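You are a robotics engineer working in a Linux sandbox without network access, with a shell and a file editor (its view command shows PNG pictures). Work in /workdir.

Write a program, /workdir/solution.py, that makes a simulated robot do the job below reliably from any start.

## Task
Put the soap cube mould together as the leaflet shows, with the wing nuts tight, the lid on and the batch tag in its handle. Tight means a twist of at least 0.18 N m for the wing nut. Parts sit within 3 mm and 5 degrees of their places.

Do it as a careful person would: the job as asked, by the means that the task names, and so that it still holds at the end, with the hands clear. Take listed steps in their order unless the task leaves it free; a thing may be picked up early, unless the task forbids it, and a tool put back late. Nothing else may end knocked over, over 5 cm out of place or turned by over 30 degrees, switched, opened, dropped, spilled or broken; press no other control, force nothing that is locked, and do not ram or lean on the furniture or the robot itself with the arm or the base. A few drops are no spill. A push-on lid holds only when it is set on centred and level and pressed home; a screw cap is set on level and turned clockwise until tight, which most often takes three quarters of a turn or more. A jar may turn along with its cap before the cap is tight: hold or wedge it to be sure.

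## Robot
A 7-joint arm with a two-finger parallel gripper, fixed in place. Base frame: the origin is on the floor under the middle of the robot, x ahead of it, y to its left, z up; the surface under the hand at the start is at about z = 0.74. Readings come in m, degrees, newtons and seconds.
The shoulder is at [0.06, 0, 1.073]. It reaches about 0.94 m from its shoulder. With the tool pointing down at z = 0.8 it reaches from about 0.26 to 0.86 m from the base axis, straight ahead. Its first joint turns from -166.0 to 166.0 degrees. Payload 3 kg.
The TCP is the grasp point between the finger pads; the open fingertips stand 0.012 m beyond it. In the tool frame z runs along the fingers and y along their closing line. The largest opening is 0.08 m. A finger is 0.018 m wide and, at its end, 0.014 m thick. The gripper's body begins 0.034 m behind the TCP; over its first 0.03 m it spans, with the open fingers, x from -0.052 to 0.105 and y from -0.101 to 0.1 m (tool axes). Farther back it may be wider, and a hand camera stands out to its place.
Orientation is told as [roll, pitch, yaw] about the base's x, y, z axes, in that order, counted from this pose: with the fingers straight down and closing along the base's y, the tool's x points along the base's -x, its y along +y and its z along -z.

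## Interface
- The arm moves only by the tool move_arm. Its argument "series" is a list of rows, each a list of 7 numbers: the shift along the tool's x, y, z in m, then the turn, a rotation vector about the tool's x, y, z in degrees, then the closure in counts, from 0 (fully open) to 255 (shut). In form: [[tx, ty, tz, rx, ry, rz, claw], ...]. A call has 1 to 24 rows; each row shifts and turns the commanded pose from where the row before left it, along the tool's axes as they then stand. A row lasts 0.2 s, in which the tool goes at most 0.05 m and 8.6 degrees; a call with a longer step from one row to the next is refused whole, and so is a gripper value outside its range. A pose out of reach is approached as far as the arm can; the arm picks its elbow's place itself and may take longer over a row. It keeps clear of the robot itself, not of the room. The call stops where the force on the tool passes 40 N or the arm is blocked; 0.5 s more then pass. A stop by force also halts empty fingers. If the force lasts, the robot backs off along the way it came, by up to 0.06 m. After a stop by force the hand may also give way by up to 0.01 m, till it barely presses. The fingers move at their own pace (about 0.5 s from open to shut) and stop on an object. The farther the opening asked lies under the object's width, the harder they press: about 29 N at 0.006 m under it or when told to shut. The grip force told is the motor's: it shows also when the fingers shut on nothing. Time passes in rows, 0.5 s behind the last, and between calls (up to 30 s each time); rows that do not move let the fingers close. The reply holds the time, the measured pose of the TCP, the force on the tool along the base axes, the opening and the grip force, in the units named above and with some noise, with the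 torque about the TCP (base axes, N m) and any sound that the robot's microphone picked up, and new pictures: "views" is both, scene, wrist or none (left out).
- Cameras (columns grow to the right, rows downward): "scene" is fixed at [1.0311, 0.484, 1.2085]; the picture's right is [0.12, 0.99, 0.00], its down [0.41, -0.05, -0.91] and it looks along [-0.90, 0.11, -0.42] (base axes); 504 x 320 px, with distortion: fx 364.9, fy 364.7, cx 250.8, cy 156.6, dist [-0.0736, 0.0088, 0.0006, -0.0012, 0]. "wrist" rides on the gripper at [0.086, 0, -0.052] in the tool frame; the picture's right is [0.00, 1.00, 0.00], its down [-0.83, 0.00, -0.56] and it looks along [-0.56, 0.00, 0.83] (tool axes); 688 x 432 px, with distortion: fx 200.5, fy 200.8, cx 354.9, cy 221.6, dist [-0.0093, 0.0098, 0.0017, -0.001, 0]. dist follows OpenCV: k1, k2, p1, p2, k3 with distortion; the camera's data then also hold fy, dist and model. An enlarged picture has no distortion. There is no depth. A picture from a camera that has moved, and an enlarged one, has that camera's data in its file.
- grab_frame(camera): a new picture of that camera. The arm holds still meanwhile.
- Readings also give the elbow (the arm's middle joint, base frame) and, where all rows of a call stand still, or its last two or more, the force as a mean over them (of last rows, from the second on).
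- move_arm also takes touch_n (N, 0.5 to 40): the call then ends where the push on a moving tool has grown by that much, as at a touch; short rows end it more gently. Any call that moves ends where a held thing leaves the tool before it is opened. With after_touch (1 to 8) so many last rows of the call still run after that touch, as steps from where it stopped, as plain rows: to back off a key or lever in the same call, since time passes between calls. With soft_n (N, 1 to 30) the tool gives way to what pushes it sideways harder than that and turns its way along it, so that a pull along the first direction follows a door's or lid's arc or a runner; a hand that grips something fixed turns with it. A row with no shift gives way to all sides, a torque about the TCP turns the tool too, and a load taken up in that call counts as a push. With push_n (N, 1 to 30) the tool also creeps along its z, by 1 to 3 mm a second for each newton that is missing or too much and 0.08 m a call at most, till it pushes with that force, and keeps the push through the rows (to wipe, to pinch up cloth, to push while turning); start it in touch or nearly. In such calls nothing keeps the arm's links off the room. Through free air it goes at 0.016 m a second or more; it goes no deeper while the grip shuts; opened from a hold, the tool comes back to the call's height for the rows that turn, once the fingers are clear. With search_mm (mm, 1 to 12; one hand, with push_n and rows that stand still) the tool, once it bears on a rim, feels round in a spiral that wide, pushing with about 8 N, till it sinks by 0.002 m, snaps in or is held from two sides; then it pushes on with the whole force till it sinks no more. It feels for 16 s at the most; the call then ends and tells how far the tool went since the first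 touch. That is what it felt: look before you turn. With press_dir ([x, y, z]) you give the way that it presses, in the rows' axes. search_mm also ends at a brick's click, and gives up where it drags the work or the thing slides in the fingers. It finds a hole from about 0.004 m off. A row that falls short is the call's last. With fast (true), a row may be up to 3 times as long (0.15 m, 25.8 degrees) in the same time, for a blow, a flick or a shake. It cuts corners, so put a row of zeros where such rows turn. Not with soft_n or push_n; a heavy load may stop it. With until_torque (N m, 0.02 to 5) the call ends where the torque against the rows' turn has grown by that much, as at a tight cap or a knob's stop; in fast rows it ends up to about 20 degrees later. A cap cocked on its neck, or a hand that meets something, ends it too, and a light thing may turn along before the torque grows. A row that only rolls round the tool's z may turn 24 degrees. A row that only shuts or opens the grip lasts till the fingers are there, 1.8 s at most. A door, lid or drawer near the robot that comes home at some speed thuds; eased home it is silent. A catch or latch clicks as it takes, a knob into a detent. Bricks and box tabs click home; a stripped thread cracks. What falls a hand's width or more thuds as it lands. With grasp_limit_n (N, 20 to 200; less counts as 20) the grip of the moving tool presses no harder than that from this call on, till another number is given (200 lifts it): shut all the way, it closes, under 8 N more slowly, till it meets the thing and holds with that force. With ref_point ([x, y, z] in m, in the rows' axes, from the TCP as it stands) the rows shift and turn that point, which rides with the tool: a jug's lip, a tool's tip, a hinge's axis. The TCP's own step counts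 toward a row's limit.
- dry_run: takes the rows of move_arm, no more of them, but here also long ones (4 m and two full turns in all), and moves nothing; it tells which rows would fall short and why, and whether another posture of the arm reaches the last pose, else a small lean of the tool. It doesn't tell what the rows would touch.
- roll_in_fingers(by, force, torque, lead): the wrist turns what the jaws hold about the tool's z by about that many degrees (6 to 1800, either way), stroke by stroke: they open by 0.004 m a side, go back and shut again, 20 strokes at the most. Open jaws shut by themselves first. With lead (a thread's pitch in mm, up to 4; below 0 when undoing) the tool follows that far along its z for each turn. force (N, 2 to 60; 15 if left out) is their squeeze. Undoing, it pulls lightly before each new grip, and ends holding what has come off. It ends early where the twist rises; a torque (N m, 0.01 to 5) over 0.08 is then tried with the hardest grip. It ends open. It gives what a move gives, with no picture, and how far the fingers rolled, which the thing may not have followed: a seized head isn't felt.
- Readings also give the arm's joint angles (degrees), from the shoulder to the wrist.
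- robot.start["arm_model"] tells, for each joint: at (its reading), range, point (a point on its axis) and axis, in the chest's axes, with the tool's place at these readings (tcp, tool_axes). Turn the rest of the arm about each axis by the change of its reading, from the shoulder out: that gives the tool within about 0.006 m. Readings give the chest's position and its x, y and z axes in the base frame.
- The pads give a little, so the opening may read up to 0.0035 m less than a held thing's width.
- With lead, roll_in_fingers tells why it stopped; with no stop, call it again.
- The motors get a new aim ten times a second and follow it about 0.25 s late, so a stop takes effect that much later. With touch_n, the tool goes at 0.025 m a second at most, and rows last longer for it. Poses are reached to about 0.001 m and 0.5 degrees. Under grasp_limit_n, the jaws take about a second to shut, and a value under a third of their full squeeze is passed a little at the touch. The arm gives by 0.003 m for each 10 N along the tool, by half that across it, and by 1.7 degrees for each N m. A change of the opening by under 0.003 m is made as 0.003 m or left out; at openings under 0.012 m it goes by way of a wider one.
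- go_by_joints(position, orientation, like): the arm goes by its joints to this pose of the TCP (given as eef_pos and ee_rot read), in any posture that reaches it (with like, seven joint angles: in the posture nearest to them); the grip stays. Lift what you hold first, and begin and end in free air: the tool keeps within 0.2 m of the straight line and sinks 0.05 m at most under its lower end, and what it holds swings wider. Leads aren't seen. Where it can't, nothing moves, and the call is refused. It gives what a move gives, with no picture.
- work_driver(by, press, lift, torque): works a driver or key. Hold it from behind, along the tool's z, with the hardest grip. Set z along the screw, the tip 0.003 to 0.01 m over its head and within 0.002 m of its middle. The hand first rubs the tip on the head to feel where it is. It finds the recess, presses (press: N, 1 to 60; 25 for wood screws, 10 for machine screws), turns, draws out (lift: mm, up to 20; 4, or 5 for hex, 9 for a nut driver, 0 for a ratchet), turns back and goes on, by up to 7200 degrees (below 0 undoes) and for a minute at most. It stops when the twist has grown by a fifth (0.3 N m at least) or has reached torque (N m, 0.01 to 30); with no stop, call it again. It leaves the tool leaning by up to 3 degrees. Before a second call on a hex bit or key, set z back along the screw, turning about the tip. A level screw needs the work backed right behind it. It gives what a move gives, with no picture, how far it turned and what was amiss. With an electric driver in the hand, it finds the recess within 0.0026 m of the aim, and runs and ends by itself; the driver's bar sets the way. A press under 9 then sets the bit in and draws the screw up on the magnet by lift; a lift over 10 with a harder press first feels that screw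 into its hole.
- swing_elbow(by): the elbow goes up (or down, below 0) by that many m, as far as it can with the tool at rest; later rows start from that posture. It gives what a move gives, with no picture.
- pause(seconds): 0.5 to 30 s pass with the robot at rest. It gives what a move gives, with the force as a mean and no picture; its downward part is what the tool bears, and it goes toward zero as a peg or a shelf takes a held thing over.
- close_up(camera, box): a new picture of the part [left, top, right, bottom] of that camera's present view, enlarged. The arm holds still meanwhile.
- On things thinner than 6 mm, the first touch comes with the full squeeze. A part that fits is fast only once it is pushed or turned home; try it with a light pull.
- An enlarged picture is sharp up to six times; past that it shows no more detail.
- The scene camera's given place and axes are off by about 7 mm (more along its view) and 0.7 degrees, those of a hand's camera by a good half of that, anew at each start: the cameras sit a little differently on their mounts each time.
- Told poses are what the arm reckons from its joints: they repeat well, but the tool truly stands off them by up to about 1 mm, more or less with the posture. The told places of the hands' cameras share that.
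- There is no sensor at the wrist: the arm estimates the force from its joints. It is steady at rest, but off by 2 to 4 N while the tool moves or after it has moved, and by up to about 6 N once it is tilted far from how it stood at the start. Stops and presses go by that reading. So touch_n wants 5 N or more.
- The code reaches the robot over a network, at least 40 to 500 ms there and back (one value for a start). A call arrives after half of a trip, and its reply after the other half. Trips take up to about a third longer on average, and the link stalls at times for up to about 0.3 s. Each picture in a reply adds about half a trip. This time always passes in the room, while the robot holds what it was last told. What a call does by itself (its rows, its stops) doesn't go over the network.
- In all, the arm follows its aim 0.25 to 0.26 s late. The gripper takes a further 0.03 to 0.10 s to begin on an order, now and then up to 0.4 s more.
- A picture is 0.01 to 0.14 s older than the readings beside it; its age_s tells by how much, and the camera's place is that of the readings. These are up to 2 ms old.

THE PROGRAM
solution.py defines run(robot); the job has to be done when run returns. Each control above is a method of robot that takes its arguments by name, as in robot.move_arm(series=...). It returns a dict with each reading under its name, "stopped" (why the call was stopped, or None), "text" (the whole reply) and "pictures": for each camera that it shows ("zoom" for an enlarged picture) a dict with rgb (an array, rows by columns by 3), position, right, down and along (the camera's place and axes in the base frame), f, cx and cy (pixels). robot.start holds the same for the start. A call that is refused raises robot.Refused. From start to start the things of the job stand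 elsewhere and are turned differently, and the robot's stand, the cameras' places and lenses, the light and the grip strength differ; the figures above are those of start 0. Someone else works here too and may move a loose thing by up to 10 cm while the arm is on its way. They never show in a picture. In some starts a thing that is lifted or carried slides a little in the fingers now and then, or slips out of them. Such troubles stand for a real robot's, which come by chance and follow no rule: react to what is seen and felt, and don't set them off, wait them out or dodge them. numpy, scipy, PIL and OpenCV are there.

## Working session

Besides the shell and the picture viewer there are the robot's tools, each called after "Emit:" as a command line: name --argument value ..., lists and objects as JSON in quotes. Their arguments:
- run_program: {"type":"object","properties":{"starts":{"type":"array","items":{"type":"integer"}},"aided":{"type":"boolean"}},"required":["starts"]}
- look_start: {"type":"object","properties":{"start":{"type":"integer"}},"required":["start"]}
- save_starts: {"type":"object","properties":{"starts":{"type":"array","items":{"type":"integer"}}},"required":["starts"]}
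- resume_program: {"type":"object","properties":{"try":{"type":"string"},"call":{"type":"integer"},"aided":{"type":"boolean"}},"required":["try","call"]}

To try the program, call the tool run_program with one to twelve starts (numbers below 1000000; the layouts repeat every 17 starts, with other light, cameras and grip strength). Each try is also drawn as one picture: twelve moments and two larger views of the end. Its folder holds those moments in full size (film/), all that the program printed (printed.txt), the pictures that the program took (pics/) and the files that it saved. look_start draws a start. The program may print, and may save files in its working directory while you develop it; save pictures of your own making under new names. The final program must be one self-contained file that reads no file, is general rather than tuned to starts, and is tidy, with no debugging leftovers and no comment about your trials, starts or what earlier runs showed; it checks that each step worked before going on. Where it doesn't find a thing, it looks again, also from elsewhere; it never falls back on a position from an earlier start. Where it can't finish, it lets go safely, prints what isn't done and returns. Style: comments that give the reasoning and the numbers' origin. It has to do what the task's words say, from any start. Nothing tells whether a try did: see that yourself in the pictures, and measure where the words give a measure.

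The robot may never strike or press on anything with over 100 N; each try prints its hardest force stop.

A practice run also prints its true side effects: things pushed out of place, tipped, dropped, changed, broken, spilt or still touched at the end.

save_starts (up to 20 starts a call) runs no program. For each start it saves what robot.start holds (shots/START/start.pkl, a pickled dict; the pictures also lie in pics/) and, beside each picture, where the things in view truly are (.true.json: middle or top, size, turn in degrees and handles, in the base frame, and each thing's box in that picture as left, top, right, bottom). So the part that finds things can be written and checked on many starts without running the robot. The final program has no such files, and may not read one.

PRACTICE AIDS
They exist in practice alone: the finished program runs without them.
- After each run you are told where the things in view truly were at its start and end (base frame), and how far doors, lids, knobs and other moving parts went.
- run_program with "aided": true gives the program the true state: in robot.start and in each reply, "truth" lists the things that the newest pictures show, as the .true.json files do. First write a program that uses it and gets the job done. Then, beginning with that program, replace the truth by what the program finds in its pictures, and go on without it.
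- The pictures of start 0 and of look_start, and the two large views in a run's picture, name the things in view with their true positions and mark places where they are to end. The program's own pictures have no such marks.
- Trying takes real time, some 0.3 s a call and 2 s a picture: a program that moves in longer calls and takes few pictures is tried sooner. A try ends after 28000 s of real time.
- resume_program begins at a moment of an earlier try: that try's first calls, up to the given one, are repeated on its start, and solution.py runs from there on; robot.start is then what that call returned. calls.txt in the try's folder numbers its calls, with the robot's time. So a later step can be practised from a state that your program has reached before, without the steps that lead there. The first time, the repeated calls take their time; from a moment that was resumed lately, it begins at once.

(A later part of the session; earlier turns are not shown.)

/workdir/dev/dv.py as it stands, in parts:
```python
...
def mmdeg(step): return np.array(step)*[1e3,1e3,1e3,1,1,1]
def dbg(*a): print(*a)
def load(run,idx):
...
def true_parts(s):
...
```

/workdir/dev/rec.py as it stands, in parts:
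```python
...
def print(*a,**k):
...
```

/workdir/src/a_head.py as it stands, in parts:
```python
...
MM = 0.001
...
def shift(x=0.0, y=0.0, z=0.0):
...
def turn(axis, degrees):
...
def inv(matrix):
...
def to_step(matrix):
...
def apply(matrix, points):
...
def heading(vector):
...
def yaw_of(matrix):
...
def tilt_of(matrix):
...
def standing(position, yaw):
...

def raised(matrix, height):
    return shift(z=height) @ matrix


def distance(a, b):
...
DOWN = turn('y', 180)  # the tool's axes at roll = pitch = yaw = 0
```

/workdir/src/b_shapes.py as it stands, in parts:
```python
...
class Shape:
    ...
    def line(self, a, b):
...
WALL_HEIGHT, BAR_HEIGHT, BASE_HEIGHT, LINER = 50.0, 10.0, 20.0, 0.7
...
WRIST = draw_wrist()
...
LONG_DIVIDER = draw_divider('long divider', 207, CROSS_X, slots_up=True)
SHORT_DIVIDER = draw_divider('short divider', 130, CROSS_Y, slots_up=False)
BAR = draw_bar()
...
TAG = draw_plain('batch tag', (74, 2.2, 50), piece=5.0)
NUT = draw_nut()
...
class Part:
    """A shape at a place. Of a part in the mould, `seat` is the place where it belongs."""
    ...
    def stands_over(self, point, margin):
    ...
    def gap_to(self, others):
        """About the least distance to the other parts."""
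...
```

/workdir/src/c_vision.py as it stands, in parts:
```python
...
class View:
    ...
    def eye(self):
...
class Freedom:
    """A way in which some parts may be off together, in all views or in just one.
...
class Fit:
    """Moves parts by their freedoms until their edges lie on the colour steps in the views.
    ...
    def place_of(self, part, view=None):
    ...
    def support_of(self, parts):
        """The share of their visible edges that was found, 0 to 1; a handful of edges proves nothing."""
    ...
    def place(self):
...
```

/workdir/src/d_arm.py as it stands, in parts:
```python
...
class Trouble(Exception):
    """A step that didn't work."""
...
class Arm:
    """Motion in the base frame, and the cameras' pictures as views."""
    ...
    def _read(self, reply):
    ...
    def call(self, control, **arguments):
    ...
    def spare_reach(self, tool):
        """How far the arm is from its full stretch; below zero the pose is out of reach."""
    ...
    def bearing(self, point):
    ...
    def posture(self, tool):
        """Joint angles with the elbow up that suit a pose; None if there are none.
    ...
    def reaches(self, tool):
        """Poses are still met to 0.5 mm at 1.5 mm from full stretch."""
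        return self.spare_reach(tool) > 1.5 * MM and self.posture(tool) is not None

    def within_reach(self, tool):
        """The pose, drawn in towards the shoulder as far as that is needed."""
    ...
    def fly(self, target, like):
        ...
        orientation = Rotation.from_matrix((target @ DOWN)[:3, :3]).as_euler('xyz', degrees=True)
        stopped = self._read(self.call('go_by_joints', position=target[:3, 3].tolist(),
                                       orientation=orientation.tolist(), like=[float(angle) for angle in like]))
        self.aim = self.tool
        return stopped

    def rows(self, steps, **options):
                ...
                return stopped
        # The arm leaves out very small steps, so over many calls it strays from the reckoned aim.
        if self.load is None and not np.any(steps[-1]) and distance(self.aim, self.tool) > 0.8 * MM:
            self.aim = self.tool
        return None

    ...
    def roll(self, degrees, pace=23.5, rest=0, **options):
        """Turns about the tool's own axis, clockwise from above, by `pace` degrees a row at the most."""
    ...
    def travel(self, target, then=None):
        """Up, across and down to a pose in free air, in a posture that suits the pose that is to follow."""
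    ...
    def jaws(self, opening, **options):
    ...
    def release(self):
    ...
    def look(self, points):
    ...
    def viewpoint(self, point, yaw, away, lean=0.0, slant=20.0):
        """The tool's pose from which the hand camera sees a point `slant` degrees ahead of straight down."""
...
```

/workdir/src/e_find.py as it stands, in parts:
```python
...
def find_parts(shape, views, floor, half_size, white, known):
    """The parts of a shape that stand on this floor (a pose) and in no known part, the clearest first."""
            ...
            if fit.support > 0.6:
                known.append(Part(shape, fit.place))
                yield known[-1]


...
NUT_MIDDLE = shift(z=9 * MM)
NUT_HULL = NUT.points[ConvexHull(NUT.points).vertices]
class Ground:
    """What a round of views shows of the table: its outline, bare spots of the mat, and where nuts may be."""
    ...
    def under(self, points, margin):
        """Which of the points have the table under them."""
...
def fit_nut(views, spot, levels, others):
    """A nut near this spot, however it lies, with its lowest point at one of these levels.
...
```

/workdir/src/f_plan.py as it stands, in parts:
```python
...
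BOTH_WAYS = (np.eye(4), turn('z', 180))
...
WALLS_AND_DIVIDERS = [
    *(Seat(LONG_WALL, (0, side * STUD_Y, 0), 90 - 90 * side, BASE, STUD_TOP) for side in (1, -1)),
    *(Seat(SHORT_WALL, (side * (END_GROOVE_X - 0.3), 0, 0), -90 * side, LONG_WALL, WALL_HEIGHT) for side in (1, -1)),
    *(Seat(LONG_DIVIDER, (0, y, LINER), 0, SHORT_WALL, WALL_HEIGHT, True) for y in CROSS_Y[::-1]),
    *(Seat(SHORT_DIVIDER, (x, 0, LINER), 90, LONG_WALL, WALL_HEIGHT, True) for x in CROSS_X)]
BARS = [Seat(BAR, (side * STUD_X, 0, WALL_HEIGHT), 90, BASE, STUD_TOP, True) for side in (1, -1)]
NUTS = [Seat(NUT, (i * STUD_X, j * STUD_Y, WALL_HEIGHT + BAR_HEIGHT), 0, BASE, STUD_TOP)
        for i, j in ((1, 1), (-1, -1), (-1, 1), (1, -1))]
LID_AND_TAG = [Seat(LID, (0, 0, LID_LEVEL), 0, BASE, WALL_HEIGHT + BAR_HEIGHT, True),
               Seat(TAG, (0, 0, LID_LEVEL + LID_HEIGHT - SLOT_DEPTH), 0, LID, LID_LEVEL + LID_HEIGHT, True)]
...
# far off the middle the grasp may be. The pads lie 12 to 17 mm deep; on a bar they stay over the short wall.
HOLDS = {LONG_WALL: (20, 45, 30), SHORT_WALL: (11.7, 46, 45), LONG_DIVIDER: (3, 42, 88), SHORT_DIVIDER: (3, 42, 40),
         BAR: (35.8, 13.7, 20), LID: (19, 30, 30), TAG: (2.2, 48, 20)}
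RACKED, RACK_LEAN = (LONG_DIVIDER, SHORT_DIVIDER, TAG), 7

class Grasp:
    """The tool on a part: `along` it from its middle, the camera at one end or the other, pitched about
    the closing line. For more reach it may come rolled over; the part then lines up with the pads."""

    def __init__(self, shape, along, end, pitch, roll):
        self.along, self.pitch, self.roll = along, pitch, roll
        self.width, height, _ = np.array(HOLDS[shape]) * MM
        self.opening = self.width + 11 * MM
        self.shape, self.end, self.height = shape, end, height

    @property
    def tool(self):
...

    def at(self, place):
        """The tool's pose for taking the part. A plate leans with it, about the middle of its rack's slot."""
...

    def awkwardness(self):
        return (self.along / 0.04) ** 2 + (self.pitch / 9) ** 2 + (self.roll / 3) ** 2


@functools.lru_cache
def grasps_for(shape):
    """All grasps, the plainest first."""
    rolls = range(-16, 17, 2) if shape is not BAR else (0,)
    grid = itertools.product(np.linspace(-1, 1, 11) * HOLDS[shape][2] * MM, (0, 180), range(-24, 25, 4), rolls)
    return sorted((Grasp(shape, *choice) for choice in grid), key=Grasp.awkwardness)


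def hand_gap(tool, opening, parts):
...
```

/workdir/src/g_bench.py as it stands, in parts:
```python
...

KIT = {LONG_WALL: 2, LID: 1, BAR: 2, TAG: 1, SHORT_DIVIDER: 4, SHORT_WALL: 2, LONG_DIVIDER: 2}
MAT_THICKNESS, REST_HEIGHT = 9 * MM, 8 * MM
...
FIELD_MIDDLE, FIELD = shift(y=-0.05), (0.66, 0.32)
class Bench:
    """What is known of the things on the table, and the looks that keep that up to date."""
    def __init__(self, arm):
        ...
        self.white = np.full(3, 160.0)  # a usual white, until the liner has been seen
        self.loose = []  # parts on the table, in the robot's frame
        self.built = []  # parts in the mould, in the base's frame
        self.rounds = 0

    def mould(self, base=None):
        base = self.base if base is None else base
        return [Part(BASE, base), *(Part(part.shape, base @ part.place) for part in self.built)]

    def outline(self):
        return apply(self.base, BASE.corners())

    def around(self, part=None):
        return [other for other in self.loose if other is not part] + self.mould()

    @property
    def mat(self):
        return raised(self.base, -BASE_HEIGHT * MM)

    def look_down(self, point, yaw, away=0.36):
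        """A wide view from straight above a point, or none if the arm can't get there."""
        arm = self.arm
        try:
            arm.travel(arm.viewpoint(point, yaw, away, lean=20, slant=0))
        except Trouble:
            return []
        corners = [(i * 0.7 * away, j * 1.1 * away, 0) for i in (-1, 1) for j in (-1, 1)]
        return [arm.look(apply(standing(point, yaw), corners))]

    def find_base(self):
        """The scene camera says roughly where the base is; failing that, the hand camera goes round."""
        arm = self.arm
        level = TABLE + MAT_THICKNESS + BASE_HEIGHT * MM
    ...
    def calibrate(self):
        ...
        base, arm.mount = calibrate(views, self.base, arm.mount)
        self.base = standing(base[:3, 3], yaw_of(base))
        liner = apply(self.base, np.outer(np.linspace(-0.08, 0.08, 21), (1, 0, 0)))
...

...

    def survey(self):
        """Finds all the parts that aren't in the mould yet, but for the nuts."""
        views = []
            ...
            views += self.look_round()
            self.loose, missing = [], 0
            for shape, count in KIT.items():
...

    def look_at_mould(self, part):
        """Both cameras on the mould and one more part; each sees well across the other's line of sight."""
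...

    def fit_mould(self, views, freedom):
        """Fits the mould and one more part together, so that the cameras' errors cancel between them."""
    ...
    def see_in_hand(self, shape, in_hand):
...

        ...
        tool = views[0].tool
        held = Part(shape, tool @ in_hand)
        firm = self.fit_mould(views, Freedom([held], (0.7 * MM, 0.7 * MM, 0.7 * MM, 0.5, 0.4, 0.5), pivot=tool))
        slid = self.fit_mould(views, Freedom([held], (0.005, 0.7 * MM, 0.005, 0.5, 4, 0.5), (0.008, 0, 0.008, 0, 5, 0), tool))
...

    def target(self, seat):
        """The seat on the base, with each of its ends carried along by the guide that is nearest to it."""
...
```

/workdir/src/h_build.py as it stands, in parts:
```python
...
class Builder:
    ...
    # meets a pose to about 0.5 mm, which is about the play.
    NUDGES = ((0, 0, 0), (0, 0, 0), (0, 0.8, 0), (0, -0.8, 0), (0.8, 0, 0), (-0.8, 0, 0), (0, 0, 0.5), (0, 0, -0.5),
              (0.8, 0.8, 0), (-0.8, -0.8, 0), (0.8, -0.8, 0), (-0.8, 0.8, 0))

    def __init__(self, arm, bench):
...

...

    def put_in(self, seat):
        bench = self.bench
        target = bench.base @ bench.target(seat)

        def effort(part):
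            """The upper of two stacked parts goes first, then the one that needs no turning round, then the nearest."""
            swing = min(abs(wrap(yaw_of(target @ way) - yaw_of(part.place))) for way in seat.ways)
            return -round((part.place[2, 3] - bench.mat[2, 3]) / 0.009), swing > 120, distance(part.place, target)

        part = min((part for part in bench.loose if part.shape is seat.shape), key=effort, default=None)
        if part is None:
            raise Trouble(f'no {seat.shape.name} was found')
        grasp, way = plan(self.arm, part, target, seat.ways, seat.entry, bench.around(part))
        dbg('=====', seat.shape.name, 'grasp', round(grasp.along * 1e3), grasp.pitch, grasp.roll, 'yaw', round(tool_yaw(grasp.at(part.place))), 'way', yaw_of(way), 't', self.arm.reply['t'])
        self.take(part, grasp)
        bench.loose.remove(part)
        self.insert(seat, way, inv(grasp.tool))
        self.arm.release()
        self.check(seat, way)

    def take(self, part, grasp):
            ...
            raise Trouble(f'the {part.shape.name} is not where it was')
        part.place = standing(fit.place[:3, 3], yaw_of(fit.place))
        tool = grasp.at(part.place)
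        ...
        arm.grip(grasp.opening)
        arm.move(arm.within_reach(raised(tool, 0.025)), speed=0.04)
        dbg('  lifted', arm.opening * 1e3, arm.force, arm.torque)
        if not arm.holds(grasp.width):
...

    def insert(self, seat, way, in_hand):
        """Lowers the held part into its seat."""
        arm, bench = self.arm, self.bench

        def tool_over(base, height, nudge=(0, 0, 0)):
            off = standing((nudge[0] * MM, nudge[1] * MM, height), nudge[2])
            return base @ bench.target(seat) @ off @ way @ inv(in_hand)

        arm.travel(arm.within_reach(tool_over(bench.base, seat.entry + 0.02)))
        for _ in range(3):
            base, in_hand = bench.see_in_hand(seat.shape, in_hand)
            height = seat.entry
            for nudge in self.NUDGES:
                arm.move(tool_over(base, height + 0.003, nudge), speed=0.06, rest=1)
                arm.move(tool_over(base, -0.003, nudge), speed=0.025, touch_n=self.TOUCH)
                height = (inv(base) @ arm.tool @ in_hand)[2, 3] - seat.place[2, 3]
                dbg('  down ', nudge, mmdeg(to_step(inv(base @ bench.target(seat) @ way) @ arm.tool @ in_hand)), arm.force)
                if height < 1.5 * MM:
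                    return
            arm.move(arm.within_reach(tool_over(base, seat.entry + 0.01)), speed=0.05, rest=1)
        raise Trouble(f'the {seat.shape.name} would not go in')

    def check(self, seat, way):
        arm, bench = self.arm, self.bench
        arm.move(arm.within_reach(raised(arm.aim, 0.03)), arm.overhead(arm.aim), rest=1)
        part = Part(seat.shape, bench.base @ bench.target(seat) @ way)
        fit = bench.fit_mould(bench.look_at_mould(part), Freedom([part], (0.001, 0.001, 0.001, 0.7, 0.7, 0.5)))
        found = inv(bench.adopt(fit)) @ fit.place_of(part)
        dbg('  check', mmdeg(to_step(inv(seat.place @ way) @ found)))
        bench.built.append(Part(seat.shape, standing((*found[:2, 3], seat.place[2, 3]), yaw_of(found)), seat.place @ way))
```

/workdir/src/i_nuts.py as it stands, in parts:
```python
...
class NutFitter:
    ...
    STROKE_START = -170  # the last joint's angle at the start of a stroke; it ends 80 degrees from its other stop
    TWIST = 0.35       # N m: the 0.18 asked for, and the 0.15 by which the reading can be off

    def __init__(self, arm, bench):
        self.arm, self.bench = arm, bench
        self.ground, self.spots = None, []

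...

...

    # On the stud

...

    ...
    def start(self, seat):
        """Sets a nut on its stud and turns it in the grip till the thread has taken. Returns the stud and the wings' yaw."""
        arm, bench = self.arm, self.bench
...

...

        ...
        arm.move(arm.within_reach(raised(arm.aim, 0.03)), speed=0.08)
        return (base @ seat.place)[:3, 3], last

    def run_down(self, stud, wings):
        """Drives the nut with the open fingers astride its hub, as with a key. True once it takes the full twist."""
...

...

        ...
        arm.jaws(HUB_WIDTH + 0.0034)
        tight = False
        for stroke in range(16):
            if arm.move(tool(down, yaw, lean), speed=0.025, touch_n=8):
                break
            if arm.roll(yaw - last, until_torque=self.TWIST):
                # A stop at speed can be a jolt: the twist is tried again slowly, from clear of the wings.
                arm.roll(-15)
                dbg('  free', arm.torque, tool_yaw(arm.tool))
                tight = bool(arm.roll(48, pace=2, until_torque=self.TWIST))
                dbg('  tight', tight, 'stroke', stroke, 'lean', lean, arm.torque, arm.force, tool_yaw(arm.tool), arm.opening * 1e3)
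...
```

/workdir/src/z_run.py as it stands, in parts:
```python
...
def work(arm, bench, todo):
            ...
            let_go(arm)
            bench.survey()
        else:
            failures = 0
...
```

```bash
cd /workdir && for s in 0 3 14 16; do awk '/=====/{f=0} /===== (long wall|clamp)/{f=1; printf "\n%s %s:", $3,$4} f && /down/{sub(/.*down +\([^)]*\) \[ */,""); gsub(/\].*/,""); split($0,a," "); printf " [%s %s %s]",a[1],a[2],a[3]}' runs/021_start$s/dbg.txt; done; echo; python3 dev/log.py 021_start3 92 108 | grep -v close_up | cut -c1-200 | awk 'NR%2==0'
```

```text
long wall: [0.51 0.61 56.34] [1.3 -0.13 49.25] [-0.28 0.26 49.14] [-2.22 -0.1 -0.26]
long wall: [-0.82 -0.83 56.03] [-0.81 0.56 55.73] [0.29 0.46 55.43] [0.18 -0.54 55.23] [0.21 -0.04 55.23] [-0.66 -0.38 -0.87]
clamp bar: [-0.59 -0.26 0.13]
clamp bar: [-0.5 -0.26 3.22] [0.22 -0.26 3.11] [0.11 0.04 -0.39]
long wall: [0.6 0.53 56.42] [-0.41 0.31 0.61]
long wall: [0.4 -0.37 56.27] [-1.57 0.22 49.37] [0.89 2.17 49.38] [0.67 1. 48.38] [0.43 -0.55 47.98] [0.23 -0.59 48.68] [-0.66 -1.29 49.28] [0.87 -0.54 -0.12]
clamp bar: [0.05 -0.58 0.15]
clamp bar: [-0.82 -0.17 6.23] [-0.58 -0.08 0.03]
long wall: [-0.96 -0.45 56.73] [0.27 0.58 0.63]
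long wall: [-0.57 0.05 56.31] [-0.71 -0.47 56.61] [-0.88 0.55 51.81] [0.91 0.24 0.91]
long wall: [0.63 -0.03 56.54] [0.31 -0.13 56.04] [-0.77 0.47 56.64] [0.42 -0.03 0.54]
long wall: [-1.56 -1.21 49.69] [0.84 1.54 49.69] [1.58 1.36 0.6]
clamp bar: [0.33 0.02 3.37] [0.44 -0. -0.26]
clamp bar: [-0.31 0.08 0.19]
93 move_arm 15 rows sum [-0.  -0.5 74.5] [-0.  0.  0.] claw 255 {'touch_n': 10} -> 169.7 [113.2 608.6 870.4] [0.5, 0.0, 179.2] F [-0.4, 0.5, 0.6] [0.11, 0.06, -0.18] w 19.9 j7 -92.1 ["stopped in row 5
95 move_arm 13 rows sum [-0.  -0.4 62.3] [-0.  0.  0.] claw 255 {'touch_n': 10} -> 172.5 [115.4 607.8 863.5] [0.3, -0.3, 179.1] F [2.1, 1.3, -2.6] [0.17, -0.21, -0.02] w 19.9 j7 -92.2 ["stopped in row
97 move_arm 12 rows sum [-0.  -0.4 55.4] [-0.  0.  0.] claw 255 {'touch_n': 10} -> 175.1 [112.5 606.  863.5] [0.4, 0.2, 178.4] F [2.7, -1.3, 0.9] [0.28, -0.1, -0.24] w 19.9 j7 -90.7 ["stopped in row 3
99 move_arm 12 rows sum [-0.  -0.4 55.4] [0. 0. 0.] claw 255 {'touch_n': 10} -> 177.7 [112.6 607.8 862.5] [1.2, 0.4, 178.5] F [0.8, -3.4, -2.1] [0.21, -0.11, -0.34] w 19.9 j7 -90.4 ["stopped in row 3:
101 move_arm 11 rows sum [-0.  -0.4 54.4] [0. 0. 0.] claw 255 {'touch_n': 10} -> 180.2 [113.1 608.7 862.1] [0.4, 0.1, 179.2] F [1.8, -3.6, -1.6] [0.09, -0.08, -0.42] w 19.9 j7 -91.2 ["stopped in row 3
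103 move_arm 11 rows sum [-0.  -0.4 54. ] [-0.  0.  0.] claw 255 {'touch_n': 10} -> 182.7 [113.3 608.5 862.8] [0.1, 0.1, 179.0] F [0.7, -3.5, -1.3] [0.16, -0.03, -0.39] w 19.9 j7 -91.1 ["stopped in ro
105 move_arm 11 rows sum [-0.  -0.4 54.7] [ 0. -0.  0.] claw 255 {'touch_n': 10} -> 185.3 [114.2 609.1 863.4] [0.0, 0.1, 179.3] F [-1.8, -2.8, -0.7] [0.22, -0.31, -0.43] w 19.9 j7 -91.3 ["stopped in r
107 move_arm 12 rows sum [-0.  -0.4 55.3] [-0.  0.  0.] claw 255 {'touch_n': 10} -> 189.9 [112.7 608.4 814. ] [0.0, 0.1, 179.1] F [-1.6, -0.9, 1.1] [0.13, -0.23, -0.14] w 19.9 j7 -89.9 ["stopped in ro
```

```bash
cd /workdir && python3 - <<'EOF'
import re
def sub(f,a,b,n=1):
    s=open(f).read(); assert s.count(a)>=1,(f,a); open(f,'w').write(s.replace(a,b) if n==0 else s.replace(a,b,n))
d='src/d_arm.py'
sub(d,'''        stopped = self._read(self.call('go_by_joints', position=target[:3, 3].tolist(),
                                       orientation=orientation.tolist(), like=[float(angle) for angle in like]))
        self.aim = self.tool
        return stopped
''','''        reply = self.call('go_by_joints', position=target[:3, 3].tolist(), orientation=orientation.tolist(),
                          like=[float(angle) for angle in like])
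        self.aim = target
        return self._read(reply)
''')
sub(d,'''        # The arm leaves out very small steps, so over many calls it strays from the reckoned aim.
        if self.load is None and not np.any(steps[-1]) and distance(self.aim, self.tool) > 0.8 * MM:
            self.aim = self.tool
''','')
sub(d,'''        """Poses are still met to 0.5 mm at 1.5 mm from full stretch."""
        return self.spare_reach(tool) > 1.5 * MM and''','''        """The arm stops 0.6 mm short of full stretch, and a closer look can move a part by 2 mm."""
        return self.spare_reach(tool) > 2.5 * MM and''')

e='src/e_find.py'
sub(e,'''                known.append(Part(shape, fit.place))
''','''                known.append(Part(shape, upright(fit.place)))
''')
sub('src/a_head.py','''def raised(''','''def upright(matrix):
    return standing(matrix[:3, 3], yaw_of(matrix))


def raised(''')

f='src/f_plan.py'
sub(f,'(LONG_DIVIDER, SHORT_DIVIDER, TAG), 7','(LONG_DIVIDER, SHORT_DIVIDER, TAG), 12  # the slots are 5.7 mm wide and 12 mm deep')
sub(f,'range(-16, 17, 2) if','range(-18, 19, 2) if')
sub(f,'range(-24, 25, 4), rolls','range(-32, 33, 4), rolls')

g='src/g_bench.py'
sub(g,'''        self.rounds = 0
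''','''        self.ground, self.rounds = None, 0
''')
sub(g,'''    def survey(self):
        """Finds all the parts that aren't in the mould yet, but for the nuts."""''','''    def missing(self, shape):
        return KIT[shape] - sum(part.shape is shape for part in self.built + self.loose)

    def survey(self, with_nuts=False):
        """Finds the parts that aren't in the mould yet. Nuts need a closer look, which waits till they are wanted."""''')
s=open(g).read()
a=s.index("            self.loose, missing = [], 0"); b=s.index("    def look_at_mould")
s=s[:a]+'''            self.loose = []
            for shape in (shape for shape in KIT if shape is not NUT):
                # A bar lies on its rests or on the other bar; what has been moved may be off the mat.
                levels = (REST_HEIGHT, REST_HEIGHT + BAR_HEIGHT * MM, 0, -MAT_THICKNESS) if shape is BAR else (0, -MAT_THICKNESS)
                found = (part for level in levels for part in
                         find_parts(shape, views, raised(self.mat @ FIELD_MIDDLE, level), FIELD, self.white, self.around()))
                for part in itertools.islice(found, self.missing(shape)):
                    self.loose.append(part)
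            if with_nuts:
                self.ground = Ground(views, self.mat @ FIELD_MIDDLE, FIELD, self.white, self.around())
                dbg('spots', *[apply(inv(self.base), spot)[:2].round(3) * 1e3 for spot in self.ground.spots[:7]])
                spots = (spot for spot in self.ground.spots[:7] if not any(part.stands_over(spot, 0.008) for part in self.loose))
                for nut in itertools.islice(filter(None, map(self.measure_nut, spots)), self.missing(NUT)):
                    self.loose.append(nut)
            dbg('survey', len(views), 'views, missing', [shape.name for shape in KIT if self.missing(shape)])
            if not any(self.missing(shape) for shape in KIT if with_nuts or shape is not NUT):
                return

    def measure_nut(self, spot, levels=None):
        """The nut at this spot, from two views 40 degrees apart; None if there is none."""
        arm, views = self.arm, []
        for side in (-45, 45):
            arm.travel(arm.viewpoint(spot, arm.bearing(spot) + side, 0.28, slant=28))
            views.append(arm.look(spot + 0.035 * np.r_[np.eye(3), -np.eye(3)]))
        if levels is None:
            levels = self.mat[2, 3] - np.array([1, 0.5, 0]) * MAT_THICKNESS
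        fit = fit_nut(views, spot, levels, self.around())
        dbg('  nut', fit.place[:3, 3] * 1e3, 'tilt', tilt_of(fit.place), 'xtilt', np.degrees(np.arcsin(fit.place[2, 0])), 'yaw', yaw_of(fit.place), 'low', apply(fit.place, NUT_HULL)[:, 2].min() * 1e3, fit.support)
        return Part(NUT, fit.place) if fit.support > 0.6 else None

'''+s[b:]
s=s.replace('SHORT_WALL: 2, LONG_DIVIDER: 2}','SHORT_WALL: 2, LONG_DIVIDER: 2, NUT: 4}')
s=s.replace("self.base = standing(base[:3, 3], yaw_of(base))","self.base = upright(base)")
a=s.index("        held = Part(shape, tool @ in_hand)\n"); b=s.index("    def target(self")
s=s[:a]+'''        best, most = None, 0
        # Each guess is a turn between the pads and how far to search from there.
        for swing, search in ((0, None), (0, (0.01, 0, 0.01, 0, 8, 0)), *((swing, (0.01, 0, 0.01, 0, 8, 0)) for swing in (14, -14, 28, -28))):
            if swing and best.support_of(best.parts[-1:]) > 0.65:
                break
            held = Part(shape, tool @ turn('y', swing) @ in_hand)
            slack, swivel = (0.006, 5) if search else (0.7 * MM, 0.4)
            fit = self.fit_mould(views, Freedom([held], (slack, 0.7 * MM, slack, 0.5, swivel, 0.5), search, tool))
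            if best is None or fit.found([held])[0] > 1.05 * most + 2:
                best, most = fit, fit.found([held])[0]
        if best.support_of(best.parts[-1:]) < 0.45:
            raise Trouble(f'the {shape.name} is not seen in the hand')
        return self.adopt(best), inv(tool) @ best.place_of(best.parts[-1])

'''+s[b:]
open(g,'w').write(s)

h='src/h_build.py'
s=open(h).read()
s=s.replace('''    NUDGES = ((0, 0, 0), (0, 0, 0), (0, 0.8, 0), (0, -0.8, 0), (0.8, 0, 0), (-0.8, 0, 0), (0, 0, 0.5), (0, 0, -0.5),
              (0.8, 0.8, 0), (-0.8, -0.8, 0), (0.8, -0.8, 0), (-0.8, 0.8, 0))
''','''    NUDGES = 2 * ((0, 0, 0), (0, 0, 0), (0, 0, 0), (0, 0.7, 0), (0, -0.7, 0), (0.7, 0, 0), (-0.7, 0, 0), (0, 0, 0.4),
                  (0, 0, -0.4), (0.7, 0.7, 0), (-0.7, -0.7, 0), (0.7, -0.7, 0), (-0.7, 0.7, 0))
''')
s=s.replace("part.place = standing(fit.place[:3, 3], yaw_of(fit.place))","part.place = upright(fit.place)")
s=s.replace('''        arm.move(arm.within_reach(raised(tool, 0.025)), speed=0.04)
''','''        arm.move(arm.within_reach(tool @ inv(grasp.tool) @ shift(z=0.025) @ grasp.tool), speed=0.04)
        dbg('  gripped', self.arm.reply['t'])
''').replace("        dbg('  gripped', self.arm.reply['t'])\n","")
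a=s.index('        """Lowers the held part into its seat."""'); b=s.index("    def check(")
s=s[:a]+'''        """Lowers the held part into its seat.

        A part that catches at one end swivels between the pads under less force than the arm can feel.
        So it first goes only 8 mm into its guides, and goes on once both ends are seen to be in.
        """
        arm, bench = self.arm, self.bench
        ends = np.outer((-0.5, 0.5), (seat.shape.size[0], 0, 0))

        def tool_over(base, height, nudge=(0, 0, 0)):
            off = standing((nudge[0] * MM, nudge[1] * MM, height), nudge[2])
            return base @ bench.target(seat) @ off @ way @ inv(in_hand)

        def higher_end(base):
            return apply(inv(base @ seat.place) @ arm.tool @ in_hand, ends)[:, 2].max()

        arm.travel(arm.within_reach(tool_over(bench.base, seat.entry + 0.02)))
        for nudge in self.NUDGES:
            base, in_hand = bench.see_in_hand(seat.shape, in_hand)
            height = min(higher_end(base), seat.entry)
            entered = height < seat.entry - 0.005
            dbg('  seen ', mmdeg(to_step(inv(base @ bench.target(seat) @ way) @ arm.tool @ in_hand)))
            arm.move(arm.within_reach(tool_over(base, height + 0.003, nudge)), speed=0.06, rest=1)
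            arm.move(tool_over(base, -0.003 if entered else seat.entry - 0.008, nudge), speed=0.025, touch_n=self.TOUCH)
            dbg('  down ', nudge, mmdeg(to_step(inv(base @ bench.target(seat) @ way) @ arm.tool @ in_hand)), arm.force)
            if higher_end(base) < 2 * MM:
                return
        arm.move(arm.within_reach(raised(arm.aim, seat.entry + 0.01 - higher_end(base))), speed=0.05)
        raise Trouble(f'the {seat.shape.name} would not go in')

'''+s[b:]
open(h,'w').write(s)

i='src/i_nuts.py'
s=open(i).read()
a=s.index("        self.ground, self.spots = None, []"); b=s.index("    # On the stud")
s=s[:a]+'''        self.started = None  # the seat whose stud has a nut that isn't tight yet

    # Taking a nut

    def fits_there(self, tool, width, nut):
        """The hand's body stays over the racks, which stand 12 mm on the mat, or hangs beyond the table's edge."""
        body, around = apply(tool, HAND_BODY), self.bench.around(nut)
        low = body[body[:, 2] < self.bench.mat[2, 3] + 0.014]
        return (not self.bench.ground.under(low, 0.012).any() and hand_gap(tool, width + self.PLAY, around) > 1.5 * MM
                and Part(WRIST, tool).gap_to(around) > 0 and self.arm.reaches(tool))

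    def upright_grasp(self, nut, place, grasp):
        """The tool's pose for taking a nut that stands at this place; None if the hand has no room."""
        tools = (upright(place) @ way @ grasp for way in BOTH_WAYS)
        return max((tool for tool in tools if self.fits_there(tool, WING_SPAN, nut)), key=self.arm.wrist_room, default=None)

    def leaning_grasps(self, nut):
        """Ways to take a nut with the hand leaning one way and to set it down leaning the other way.

        Each is a cost, the tool's pose, the width between the pads, and the turn that rights the nut.
        """
        # The jaws close level: on the wings' tips, or on the hub where one wing stands high.
        slopes = np.degrees(np.arcsin(np.abs(nut.place[2, :2])))
        for across, (width, height) in enumerate(((WING_SPAN, WING_WIDEST), (HUB_WIDTH, 6 * MM))):
            if slopes[across] > max(27, slopes.min()):
                continue
            touched = apply(nut.place, (0, 0, height) + np.outer((-0.5, 0.5), np.eye(3)[across]) * width)
            deepest = shift(z=touched[:, 2].min() - 5 * MM - touched[:, 2].mean())
            for side, pitch, back, end in itertools.product((90, -90), range(0, 50, 5), range(-45, 50, 5), (0, 180)):
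                frame = standing(touched.mean(axis=0), heading(nut.place[:3, across]) + side)
                tilt = np.degrees(np.arctan2(frame[:3, 0] @ nut.place[:3, 2], nut.place[2, 2]))
                # Let go at under 50 degrees, a nut falls onto its foot; 25 leaves room for error.
                left = abs(tilt - pitch - back)
                cost = 10 * max(left - 25, 0) + 0.7 * min(left, 25) + pitch + 0.6 * abs(back) + 10 * across
                # The fingers' lowest corner goes deepest; 3 mm over it the pads' middle is beside that corner.
                slope = np.tan(np.radians(max(pitch, 1)))
                beside = (min(3 * MM / slope, 2 * FINGER_SIDE) - 3 * MM * slope) / 2
                tool = frame @ deepest @ shift(beside) @ turn('y', pitch) @ shift(-FINGER_SIDE, 0, FINGER_END) @ turn('z', end) @ DOWN
                yield cost, tool, width, turn('z', yaw_of(frame)) @ turn('y', -pitch - back) @ inv(frame)

    def plan_move(self, nut, grasp):
        """How to bring a nut onto its foot on a bare spot, where this grasp has room however it turns as it settles.

        Returns the tool's poses for taking it and for setting it down, the width that it grips, and the spot.
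        """
        bench = self.bench
        nearest = sorted(bench.ground.bare, key=lambda spot: np.linalg.norm(spot - nut.place[:3, 3]))[::3]
        roomy = (spot for spot in nearest
                 if all(self.upright_grasp(nut, standing(spot, yaw), grasp) is not None for yaw in range(0, 180, 30)))
        spots, blocked = list(itertools.islice(roomy, 12)), []
        for _, taking, width, righting in sorted(self.leaning_grasps(nut), key=lambda entry: entry[0]):
            if any(np.allclose(taking, tool) for tool in blocked):
                continue
            if not self.fits_there(taking, width, nut):
                blocked.append(taking)
                continue
            lowest = min(apply(righting @ nut.place, NUT_HULL)[:, 2].min(),
                         apply(righting @ taking, [(side * FINGER_SIDE, 0, FINGER_END) for side in (-1, 1)])[:, 2].min())
            for spot, swing in itertools.product(spots, (0, 30, -30, 60, -60, 90, -90, 135, -135, 180)):
                setting = standing(spot - (0, 0, lowest), swing) @ righting @ taking
                if self.fits_there(setting, width, nut):
                    dbg('  move nut', width, 'tilt', tilt_of(nut.place), 'leans', tilt_of(taking @ DOWN), tilt_of(setting @ DOWN), 'left', tilt_of(righting @ nut.place), 'swing', swing, spot * 1e3)
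                    return taking, setting, width, spot
        return None

    def grip(self, nut, tool, width):
        """Comes down on a nut until the fingers are there or meet the ground, and lifts it."""
        arm = self.arm
        arm.travel(raised(tool, 0.05), tool)
        arm.jaws(0.06)
        level = standing(apply(nut.place, NUT_MIDDLE[:3, 3]), 0)
        slide = Freedom([nut], (0.002, 0.002, 0, 0, 0, 3), (0.004, 0.004, 0, 0, 0, 8), level)
        fit = Fit([arm.look(level[:3, 3] + 0.03 * np.r_[np.eye(3), -np.eye(3)])], [slide], self.bench.around(nut))
        dbg('  over nut', mmdeg(slide.step), fit.support)
        if fit.support < 0.5:
            raise Trouble('a wing nut is not where it was')
        tool = slide.motion @ tool
        arm.jaws(width + self.PLAY)
        if arm.move(raised(tool, 0.025)):
            raise Trouble('the hand met something over a wing nut')
        if not arm.move(raised(tool, 0.005), speed=0.025, touch_n=6):
            arm.move(tool, speed=0.006, touch_n=6)
        dbg('  at nut', mmdeg(to_step(inv(tool) @ arm.tool)), arm.force)
        arm.grip(width + self.PLAY)
        self.bench.loose.remove(nut)
        arm.move(raised(arm.aim, 0.025), speed=0.04)
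        dbg('  lifted', arm.opening * 1e3, arm.force)
        if arm.opening < 0.008:
            raise Trouble('the fingers missed the wing nut')

    def move(self, nut, taking, setting, width, spot):
        arm = self.arm
        self.grip(nut, taking, width)
        arm.travel(raised(setting, 0.02), setting)
        if not arm.move(raised(setting, 0.004), speed=0.025, touch_n=6):
            arm.move(raised(setting, -0.003), speed=0.006, touch_n=5)
        dbg('  set down', mmdeg(to_step(inv(setting) @ arm.tool)), arm.force)
        arm.release()
        arm.move(raised(arm.aim, 0.03), speed=0.06)
        nut = self.bench.measure_nut(spot)
        if nut is None:
            raise Trouble('a wing nut is not where it was set down')
        self.bench.loose.append(nut)

    def take(self, grasp):
        """Lifts a nut that stands on its foot with this grasp; if there is none, one is first set down that way."""
        bench = self.bench
        if not any(part.shape is NUT for part in bench.loose):
            bench.survey(with_nuts=True)
        for _ in range(6):
            nuts = sorted((part for part in bench.loose if part.shape is NUT), key=lambda nut: tilt_of(nut.place))
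            for nut in nuts:
                tool = self.upright_grasp(nut, nut.place, grasp) if tilt_of(nut.place) < 5 else None
                if tool is not None:
                    return self.grip(nut, tool, WING_SPAN)
            plans = ((nut, self.plan_move(nut, grasp)) for nut in nuts)
            nut, plan = next(((nut, plan) for nut, plan in plans if plan), (None, None))
            if nut is None:
                raise Trouble('the hand finds no room at a wing nut' if nuts else 'no wing nut was found')
            self.move(nut, *plan)
        raise Trouble('a wing nut would not stand')

'''+s[b:]
s=s.replace("    TWIST = 0.35 ","    PLAY = 0.009       # m by which the jaws are wider than a nut that they come down on\n    TWIST = 0.35 ")
s=s.replace("            if arm.roll(yaw - last, until_torque=self.TWIST):","""            # A stop takes effect 0.25 s late, so the strokes that may meet the bar go slowly.
            if arm.roll(yaw - last, pace=23.5 if stroke < free_strokes else 4, until_torque=self.TWIST):""")
s=s.replace("tight = bool(arm.roll(48, pace=2, until_torque=self.TWIST))","tight = bool(arm.roll(36, pace=1.5, until_torque=self.TWIST))")
s=s.replace("arm.roll(-15)","arm.roll(-10)")
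s=s.replace("def run_down(self, stud, wings):","def run_down(self, stud, wings, height):")
s=s.replace("        tight = False\n","        tight, free_strokes = False, (height - 1.5 * MM) / (PITCH / 2)\n")
s=s.replace("Returns the stud and the wings' yaw.\"\"\"","\"\"\"").replace('has taken. """','has taken."""')
s=s.replace("        return (base @ seat.place)[:3, 3], last\n","")
a=s.index("    def put_in(self, seat):")
s=s[:a]+'''    def put_in(self, seat):
        bench = self.bench
        if self.started is not seat:
            self.start(seat)
            self.started = seat
        tight = False
        for _ in range(5):
            stud = (bench.base @ seat.place)[:3, 3]
            nut = bench.measure_nut(stud + NUT_MIDDLE[:3, 3], stud[2] + np.array([0, 0.004, 0.008]))
            if nut is None or np.linalg.norm(nut.place[:2, 3] - stud[:2]) > 0.008:
                self.started = None
                raise Trouble('a wing nut has come off its stud')
            # The camera puts a seated nut 0.8 mm high.
            height = nut.place[2, 3] - stud[2] - 0.8 * MM
            if tight and height < MM:
                bench.built.append(Part(NUT, standing(seat.place[:3, 3], yaw_of(inv(bench.base) @ nut.place)), seat.place))
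                return
            tight = self.run_down(np.r_[nut.place[:2, 3], stud[2]], yaw_of(nut.place), height)
        raise Trouble('a wing nut would not come tight')
'''
open(i,'w').write(s)
sub('src/z_run.py','            bench.survey()\n        else','            bench.survey(with_nuts=seat.shape is NUT)\n        else')
EOF
cat > dev/t25.py <<'EOF'
"plans for all layouts, from the true places"
from dv import *
class R: pass
for s in map(int,sys.argv[1:]):
    r=R(); r.start=pickle.load(open(f'/workdir/shots/{s}/start.pkl','rb')); arm=Arm(r)
    bench=Bench(arm); bench.base=upright(survey(s)['base']); bench.loose=[p for p in true_parts(s) if p.shape is not NUT]; out=[]; t0=time.time()
    bars=sorted([p for p in bench.loose if p.shape is BAR],key=lambda p:distance(p.place,bench.base)); bars[0].place=raised(bars[1].place,.01)
    for seat in [*WALLS_AND_DIVIDERS,*BARS,*NUTS,*LID_AND_TAG]:
        target=bench.base@seat.place
        if seat.shape is NUT:
            try: g,a,b=NutFitter(arm,bench).plan_start(target); out.append(f'n{round(tilt_of(g@DOWN))}/{round(a-b)}')
            except Trouble as e: out.append(str(e))
        else:
            part=min((p for p in bench.loose if p.shape is seat.shape),key=lambda p:(-round(p.place[2,3]/.009),distance(p.place,target)),default=None)
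            if part is None: out.append('none'); continue
            try:
                g,w=plan(arm,part,target,seat.ways,seat.entry,bench.around(part))
                if g.pitch or g.roll: out.append(f'{seat.shape.name[:7]}:{round(g.along*1e3)},{g.pitch},{g.roll}')
            except Trouble as e: out.append(str(e).upper())
            bench.loose.remove(part)
        bench.built.append(Part(seat.shape,seat.place,seat.place))
    print(s,*out,round(time.time()-t0),flush=True)
EOF
cd dev && (python3 t25.py 0 1 2 3 4 5 6 7 8 > /tmp/a.txt & python3 t25.py 9 10 11 12 13 14 15 16 > /tmp/b.txt; wait; cat /tmp/a.txt /tmp/b.txt)
```

```text
0 long di:-18,-4,0 long di:-70,-4,4 n0/264 n0/264 n0/264 n0/264 1
1 n0/264 n0/264 n0/264 n0/264 1
2 short w:-27,-4,0 long di:-70,-12,4 NO GRASP ON THE LONG DIVIDER IS WITHIN REACH n12/108 n0/264 n0/264 n0/264 3
3 long di:-35,-8,2 n0/264 n0/264 n0/264 n0/264 1
4 n0/264 n0/264 n0/264 n0/264 1
5 n0/264 n0/264 n0/264 n0/264 1
6 short w:-27,-4,0 long di:-70,-12,4 long di:-70,-20,14 n8/96 n0/264 n0/264 n0/264 1
7 long di:-53,-8,4 long di:-70,-20,12 n8/102 n0/264 n0/264 n0/264 lid:6,4,0 1
8 long di:-18,-4,2 long di:-70,-8,6 n0/264 n0/264 n0/264 n0/264 1
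9 n0/264 n0/264 n0/264 n0/264 lid:18,12,6 2
10 short w:-18,-4,0 long di:-70,-8,4 long di:-70,-16,14 n8/102 n0/264 n0/264 n0/264 1
11 long di:-18,-4,2 n0/264 n0/264 n0/264 n0/264 1
12 long di:-35,-4,2 n0/264 n0/264 n0/264 n0/264 1
13 short w:-27,-4,0 long di:-70,-12,4 long di:-70,-20,14 n8/96 n0/264 n0/264 n0/264 1
14 short w:-27,-4,0 long di:-70,-12,4 long di:-70,-20,14 n8/96 n0/264 n0/264 n0/264 1
15 n0/264 n0/264 n0/264 n0/264 1
16 short w:-18,-4,0 long di:-35,-8,2 long di:-70,-16,6 n0/264 n0/264 n0/264 n0/264 1
```

```bash
cd /workdir/dev && cat > t26.py <<'EOF'
from dv import *
class R: pass
s=2
r=R(); r.start=pickle.load(open(f'/workdir/shots/{s}/start.pkl','rb')); arm=Arm(r)
bench=Bench(arm); bench.base=upright(survey(s)['base']); P=true_parts(s)
bench.loose=[p for p in P if p.shape in (SHORT_DIVIDER,TAG)]
part=max((p for p in P if p.shape is LONG_DIVIDER),key=lambda p:p.place[1,3])
for seat in WALLS_AND_DIVIDERS[:5]: bench.built.append(Part(seat.shape,seat.place,seat.place))
seat=WALLS_AND_DIVIDERS[5]; target=bench.base@seat.place
for h in (.042,.047):
  for along in (-.07,-.079,-.088):
    for pitch in (-12,-16,-20,-24,-28,-32):
        for roll in range(0,24,1):
            g=Grasp(LONG_DIVIDER,along,180,pitch,roll); g.height=h; t=g.at(part.place)
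            if arm.spare_reach(t)>.0025: break
        print(h,along,pitch,roll,'posture',arm.posture(t) is not None,'gap',round(hand_gap(t,g.opening,bench.loose)*1e3,1),round(hand_gap(t,g.opening,bench.mould())*1e3,1),'target',round(hand_gap(target@g.tool,g.opening,bench.around())*1e3,1))
EOF
python3 t26.py
```

```text
0.042 -0.07 -12 18 posture True gap 0.1 25.0 target 10.3
0.042 -0.07 -16 17 posture True gap -0.5 22.1 target 8.1
0.042 -0.07 -20 16 posture True gap -1.5 18.1 target 6.1
0.042 -0.07 -24 15 posture True gap -1.9 14.3 target 4.3
0.042 -0.07 -28 14 posture True gap -2.2 11.5 target 1.9
0.042 -0.07 -32 14 posture True gap -2.7 6.6 target -1.5
0.042 -0.079 -12 16 posture True gap 2.7 17.5 target 7.7
0.042 -0.079 -16 15 posture True gap 0.9 15.1 target 5.1
0.042 -0.079 -20 14 posture True gap -1.1 11.1 target 2.7
0.042 -0.079 -24 13 posture True gap -1.9 7.8 target 0.5
0.042 -0.079 -28 13 posture True gap -2.2 3.5 target -2.6
0.042 -0.079 -32 12 posture True gap -3.0 -1.0 target -4.6
0.042 -0.088 -12 15 posture True gap -0.2 9.3 target -0.6
0.042 -0.088 -16 14 posture True gap 0.9 6.8 target -1.3
0.042 -0.088 -20 13 posture True gap 1.5 3.3 target -2.0
0.042 -0.088 -24 12 posture True gap 2.1 -0.4 target -2.8
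0.042 -0.088 -28 12 posture True gap 0.9 -4.4 target -3.6
0.042 -0.088 -32 11 posture True gap 2.1 -8.7 target -4.5
0.047 -0.07 -12 17 posture True gap 4.3 25.5 target 14.6
0.047 -0.07 -16 16 posture True gap 3.7 22.1 target 11.9
0.047 -0.07 -20 15 posture True gap 3.7 19.5 target 8.9
0.047 -0.07 -24 14 posture True gap 3.5 17.2 target 5.7
0.047 -0.07 -28 13 posture True gap 2.6 12.4 target 2.8
0.047 -0.07 -32 13 posture True gap 1.8 9.3 target 1.2
0.047 -0.079 -12 16 posture True gap 3.5 18.3 target 9.3
0.047 -0.079 -16 14 posture True gap 4.1 15.1 target 8.8
0.047 -0.079 -20 13 posture True gap 4.0 13.0 target 6.6
0.047 -0.079 -24 13 posture True gap 1.8 9.8 target 4.0
0.047 -0.079 -28 12 posture True gap 1.5 5.9 target 1.2
0.047 -0.079 -32 12 posture True gap 0.1 1.6 target -1.2
0.047 -0.088 -12 14 posture True gap 5.4 9.4 target 1.4
0.047 -0.088 -16 13 posture True gap 5.9 7.2 target 0.6
0.047 -0.088 -20 12 posture True gap 6.5 5.0 target -0.1
0.047 -0.088 -24 12 posture True gap 5.0 1.6 target -0.8
0.047 -0.088 -28 11 posture True gap 6.1 -2.0 target -1.3
0.047 -0.088 -32 11 posture True gap 5.9 -6.1 target -1.9
```

```bash
cd /workdir && python3 - <<'EOF'
def sub(f,a,b,n=1):
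    s=open(f).read(); assert s.count(a)>=1,(f,a); open(f,'w').write(s.replace(a,b) if n==0 else s.replace(a,b,n))
f='src/f_plan.py'
sub(f,'LONG_DIVIDER: (3, 42, 88)','LONG_DIVIDER: (3, 42, 80)')
sub(f,'''    the closing line. For more reach it may come rolled over; the part then lines up with the pads."""

    def __init__(self, shape, along, end, pitch, roll):
        self.along, self.pitch, self.roll = along, pitch, roll
        self.width, height, _ = np.array(HOLDS[shape]) * MM
        self.opening = self.width + 11 * MM
        self.shape, self.end, self.height = shape, end, height
''','''    the closing line. For more reach it may come rolled over; the part then lines up with the pads.
    For more room under the hand it may grip `higher` than is usual."""

    def __init__(self, shape, along, end, pitch, roll, higher):
        self.shape, self.along, self.end, self.pitch, self.roll = shape, along, end, pitch, roll
        self.width, self.height = HOLDS[shape][0] * MM, HOLDS[shape][1] * MM + higher
        self.opening = self.width + 11 * MM
        self.awkwardness = (along / 0.04) ** 2 + (pitch / 9) ** 2 + (roll / 3) ** 2 + higher / MM
''')
sub(f,'''
    def awkwardness(self):
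        return (self.along / 0.04) ** 2 + (self.pitch / 9) ** 2 + (self.roll / 3) ** 2
''','')
sub(f,'''    rolls = range(-18, 19, 2) if shape is not BAR else (0,)
    grid = itertools.product(np.linspace(-1, 1, 11) * HOLDS[shape][2] * MM, (0, 180), range(-32, 33, 4), rolls)
    return sorted((Grasp(shape, *choice) for choice in grid), key=Grasp.awkwardness)''','''    rolls, highers = (range(-18, 19, 2), (0, 4 * MM)) if shape is not BAR else ((0,), (0,))
    grid = itertools.product(np.linspace(-1, 1, 11) * HOLDS[shape][2] * MM, (0, 180), range(-28, 29, 4), rolls, highers)
    return sorted((Grasp(shape, *choice) for choice in grid), key=lambda grasp: grasp.awkwardness)''')
EOF
cd dev && python3 t25.py 2 6 7 10 16 9 && cd .. && python3 dev/build.py
```

```text
2 short w:-27,-4,0 long di:-64,-8,6 long di:-80,-16,14 n12/108 n0/264 n0/264 n0/264 2
6 short w:-27,-4,0 long di:-64,-12,4 long di:-80,-20,12 n8/96 n0/264 n0/264 n0/264 1
7 long di:-64,-12,2 long di:-80,-16,12 n8/102 n0/264 n0/264 n0/264 lid:6,4,0 2
10 short w:-18,-4,0 long di:-80,-4,4 long di:-80,-16,12 n8/102 n0/264 n0/264 n0/264 2
16 short w:-18,-4,0 long di:-48,-4,2 long di:-80,-12,6 n0/264 n0/264 n0/264 n0/264 1
9 n0/264 n0/264 n0/264 n0/264 lid:18,12,6 1
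```

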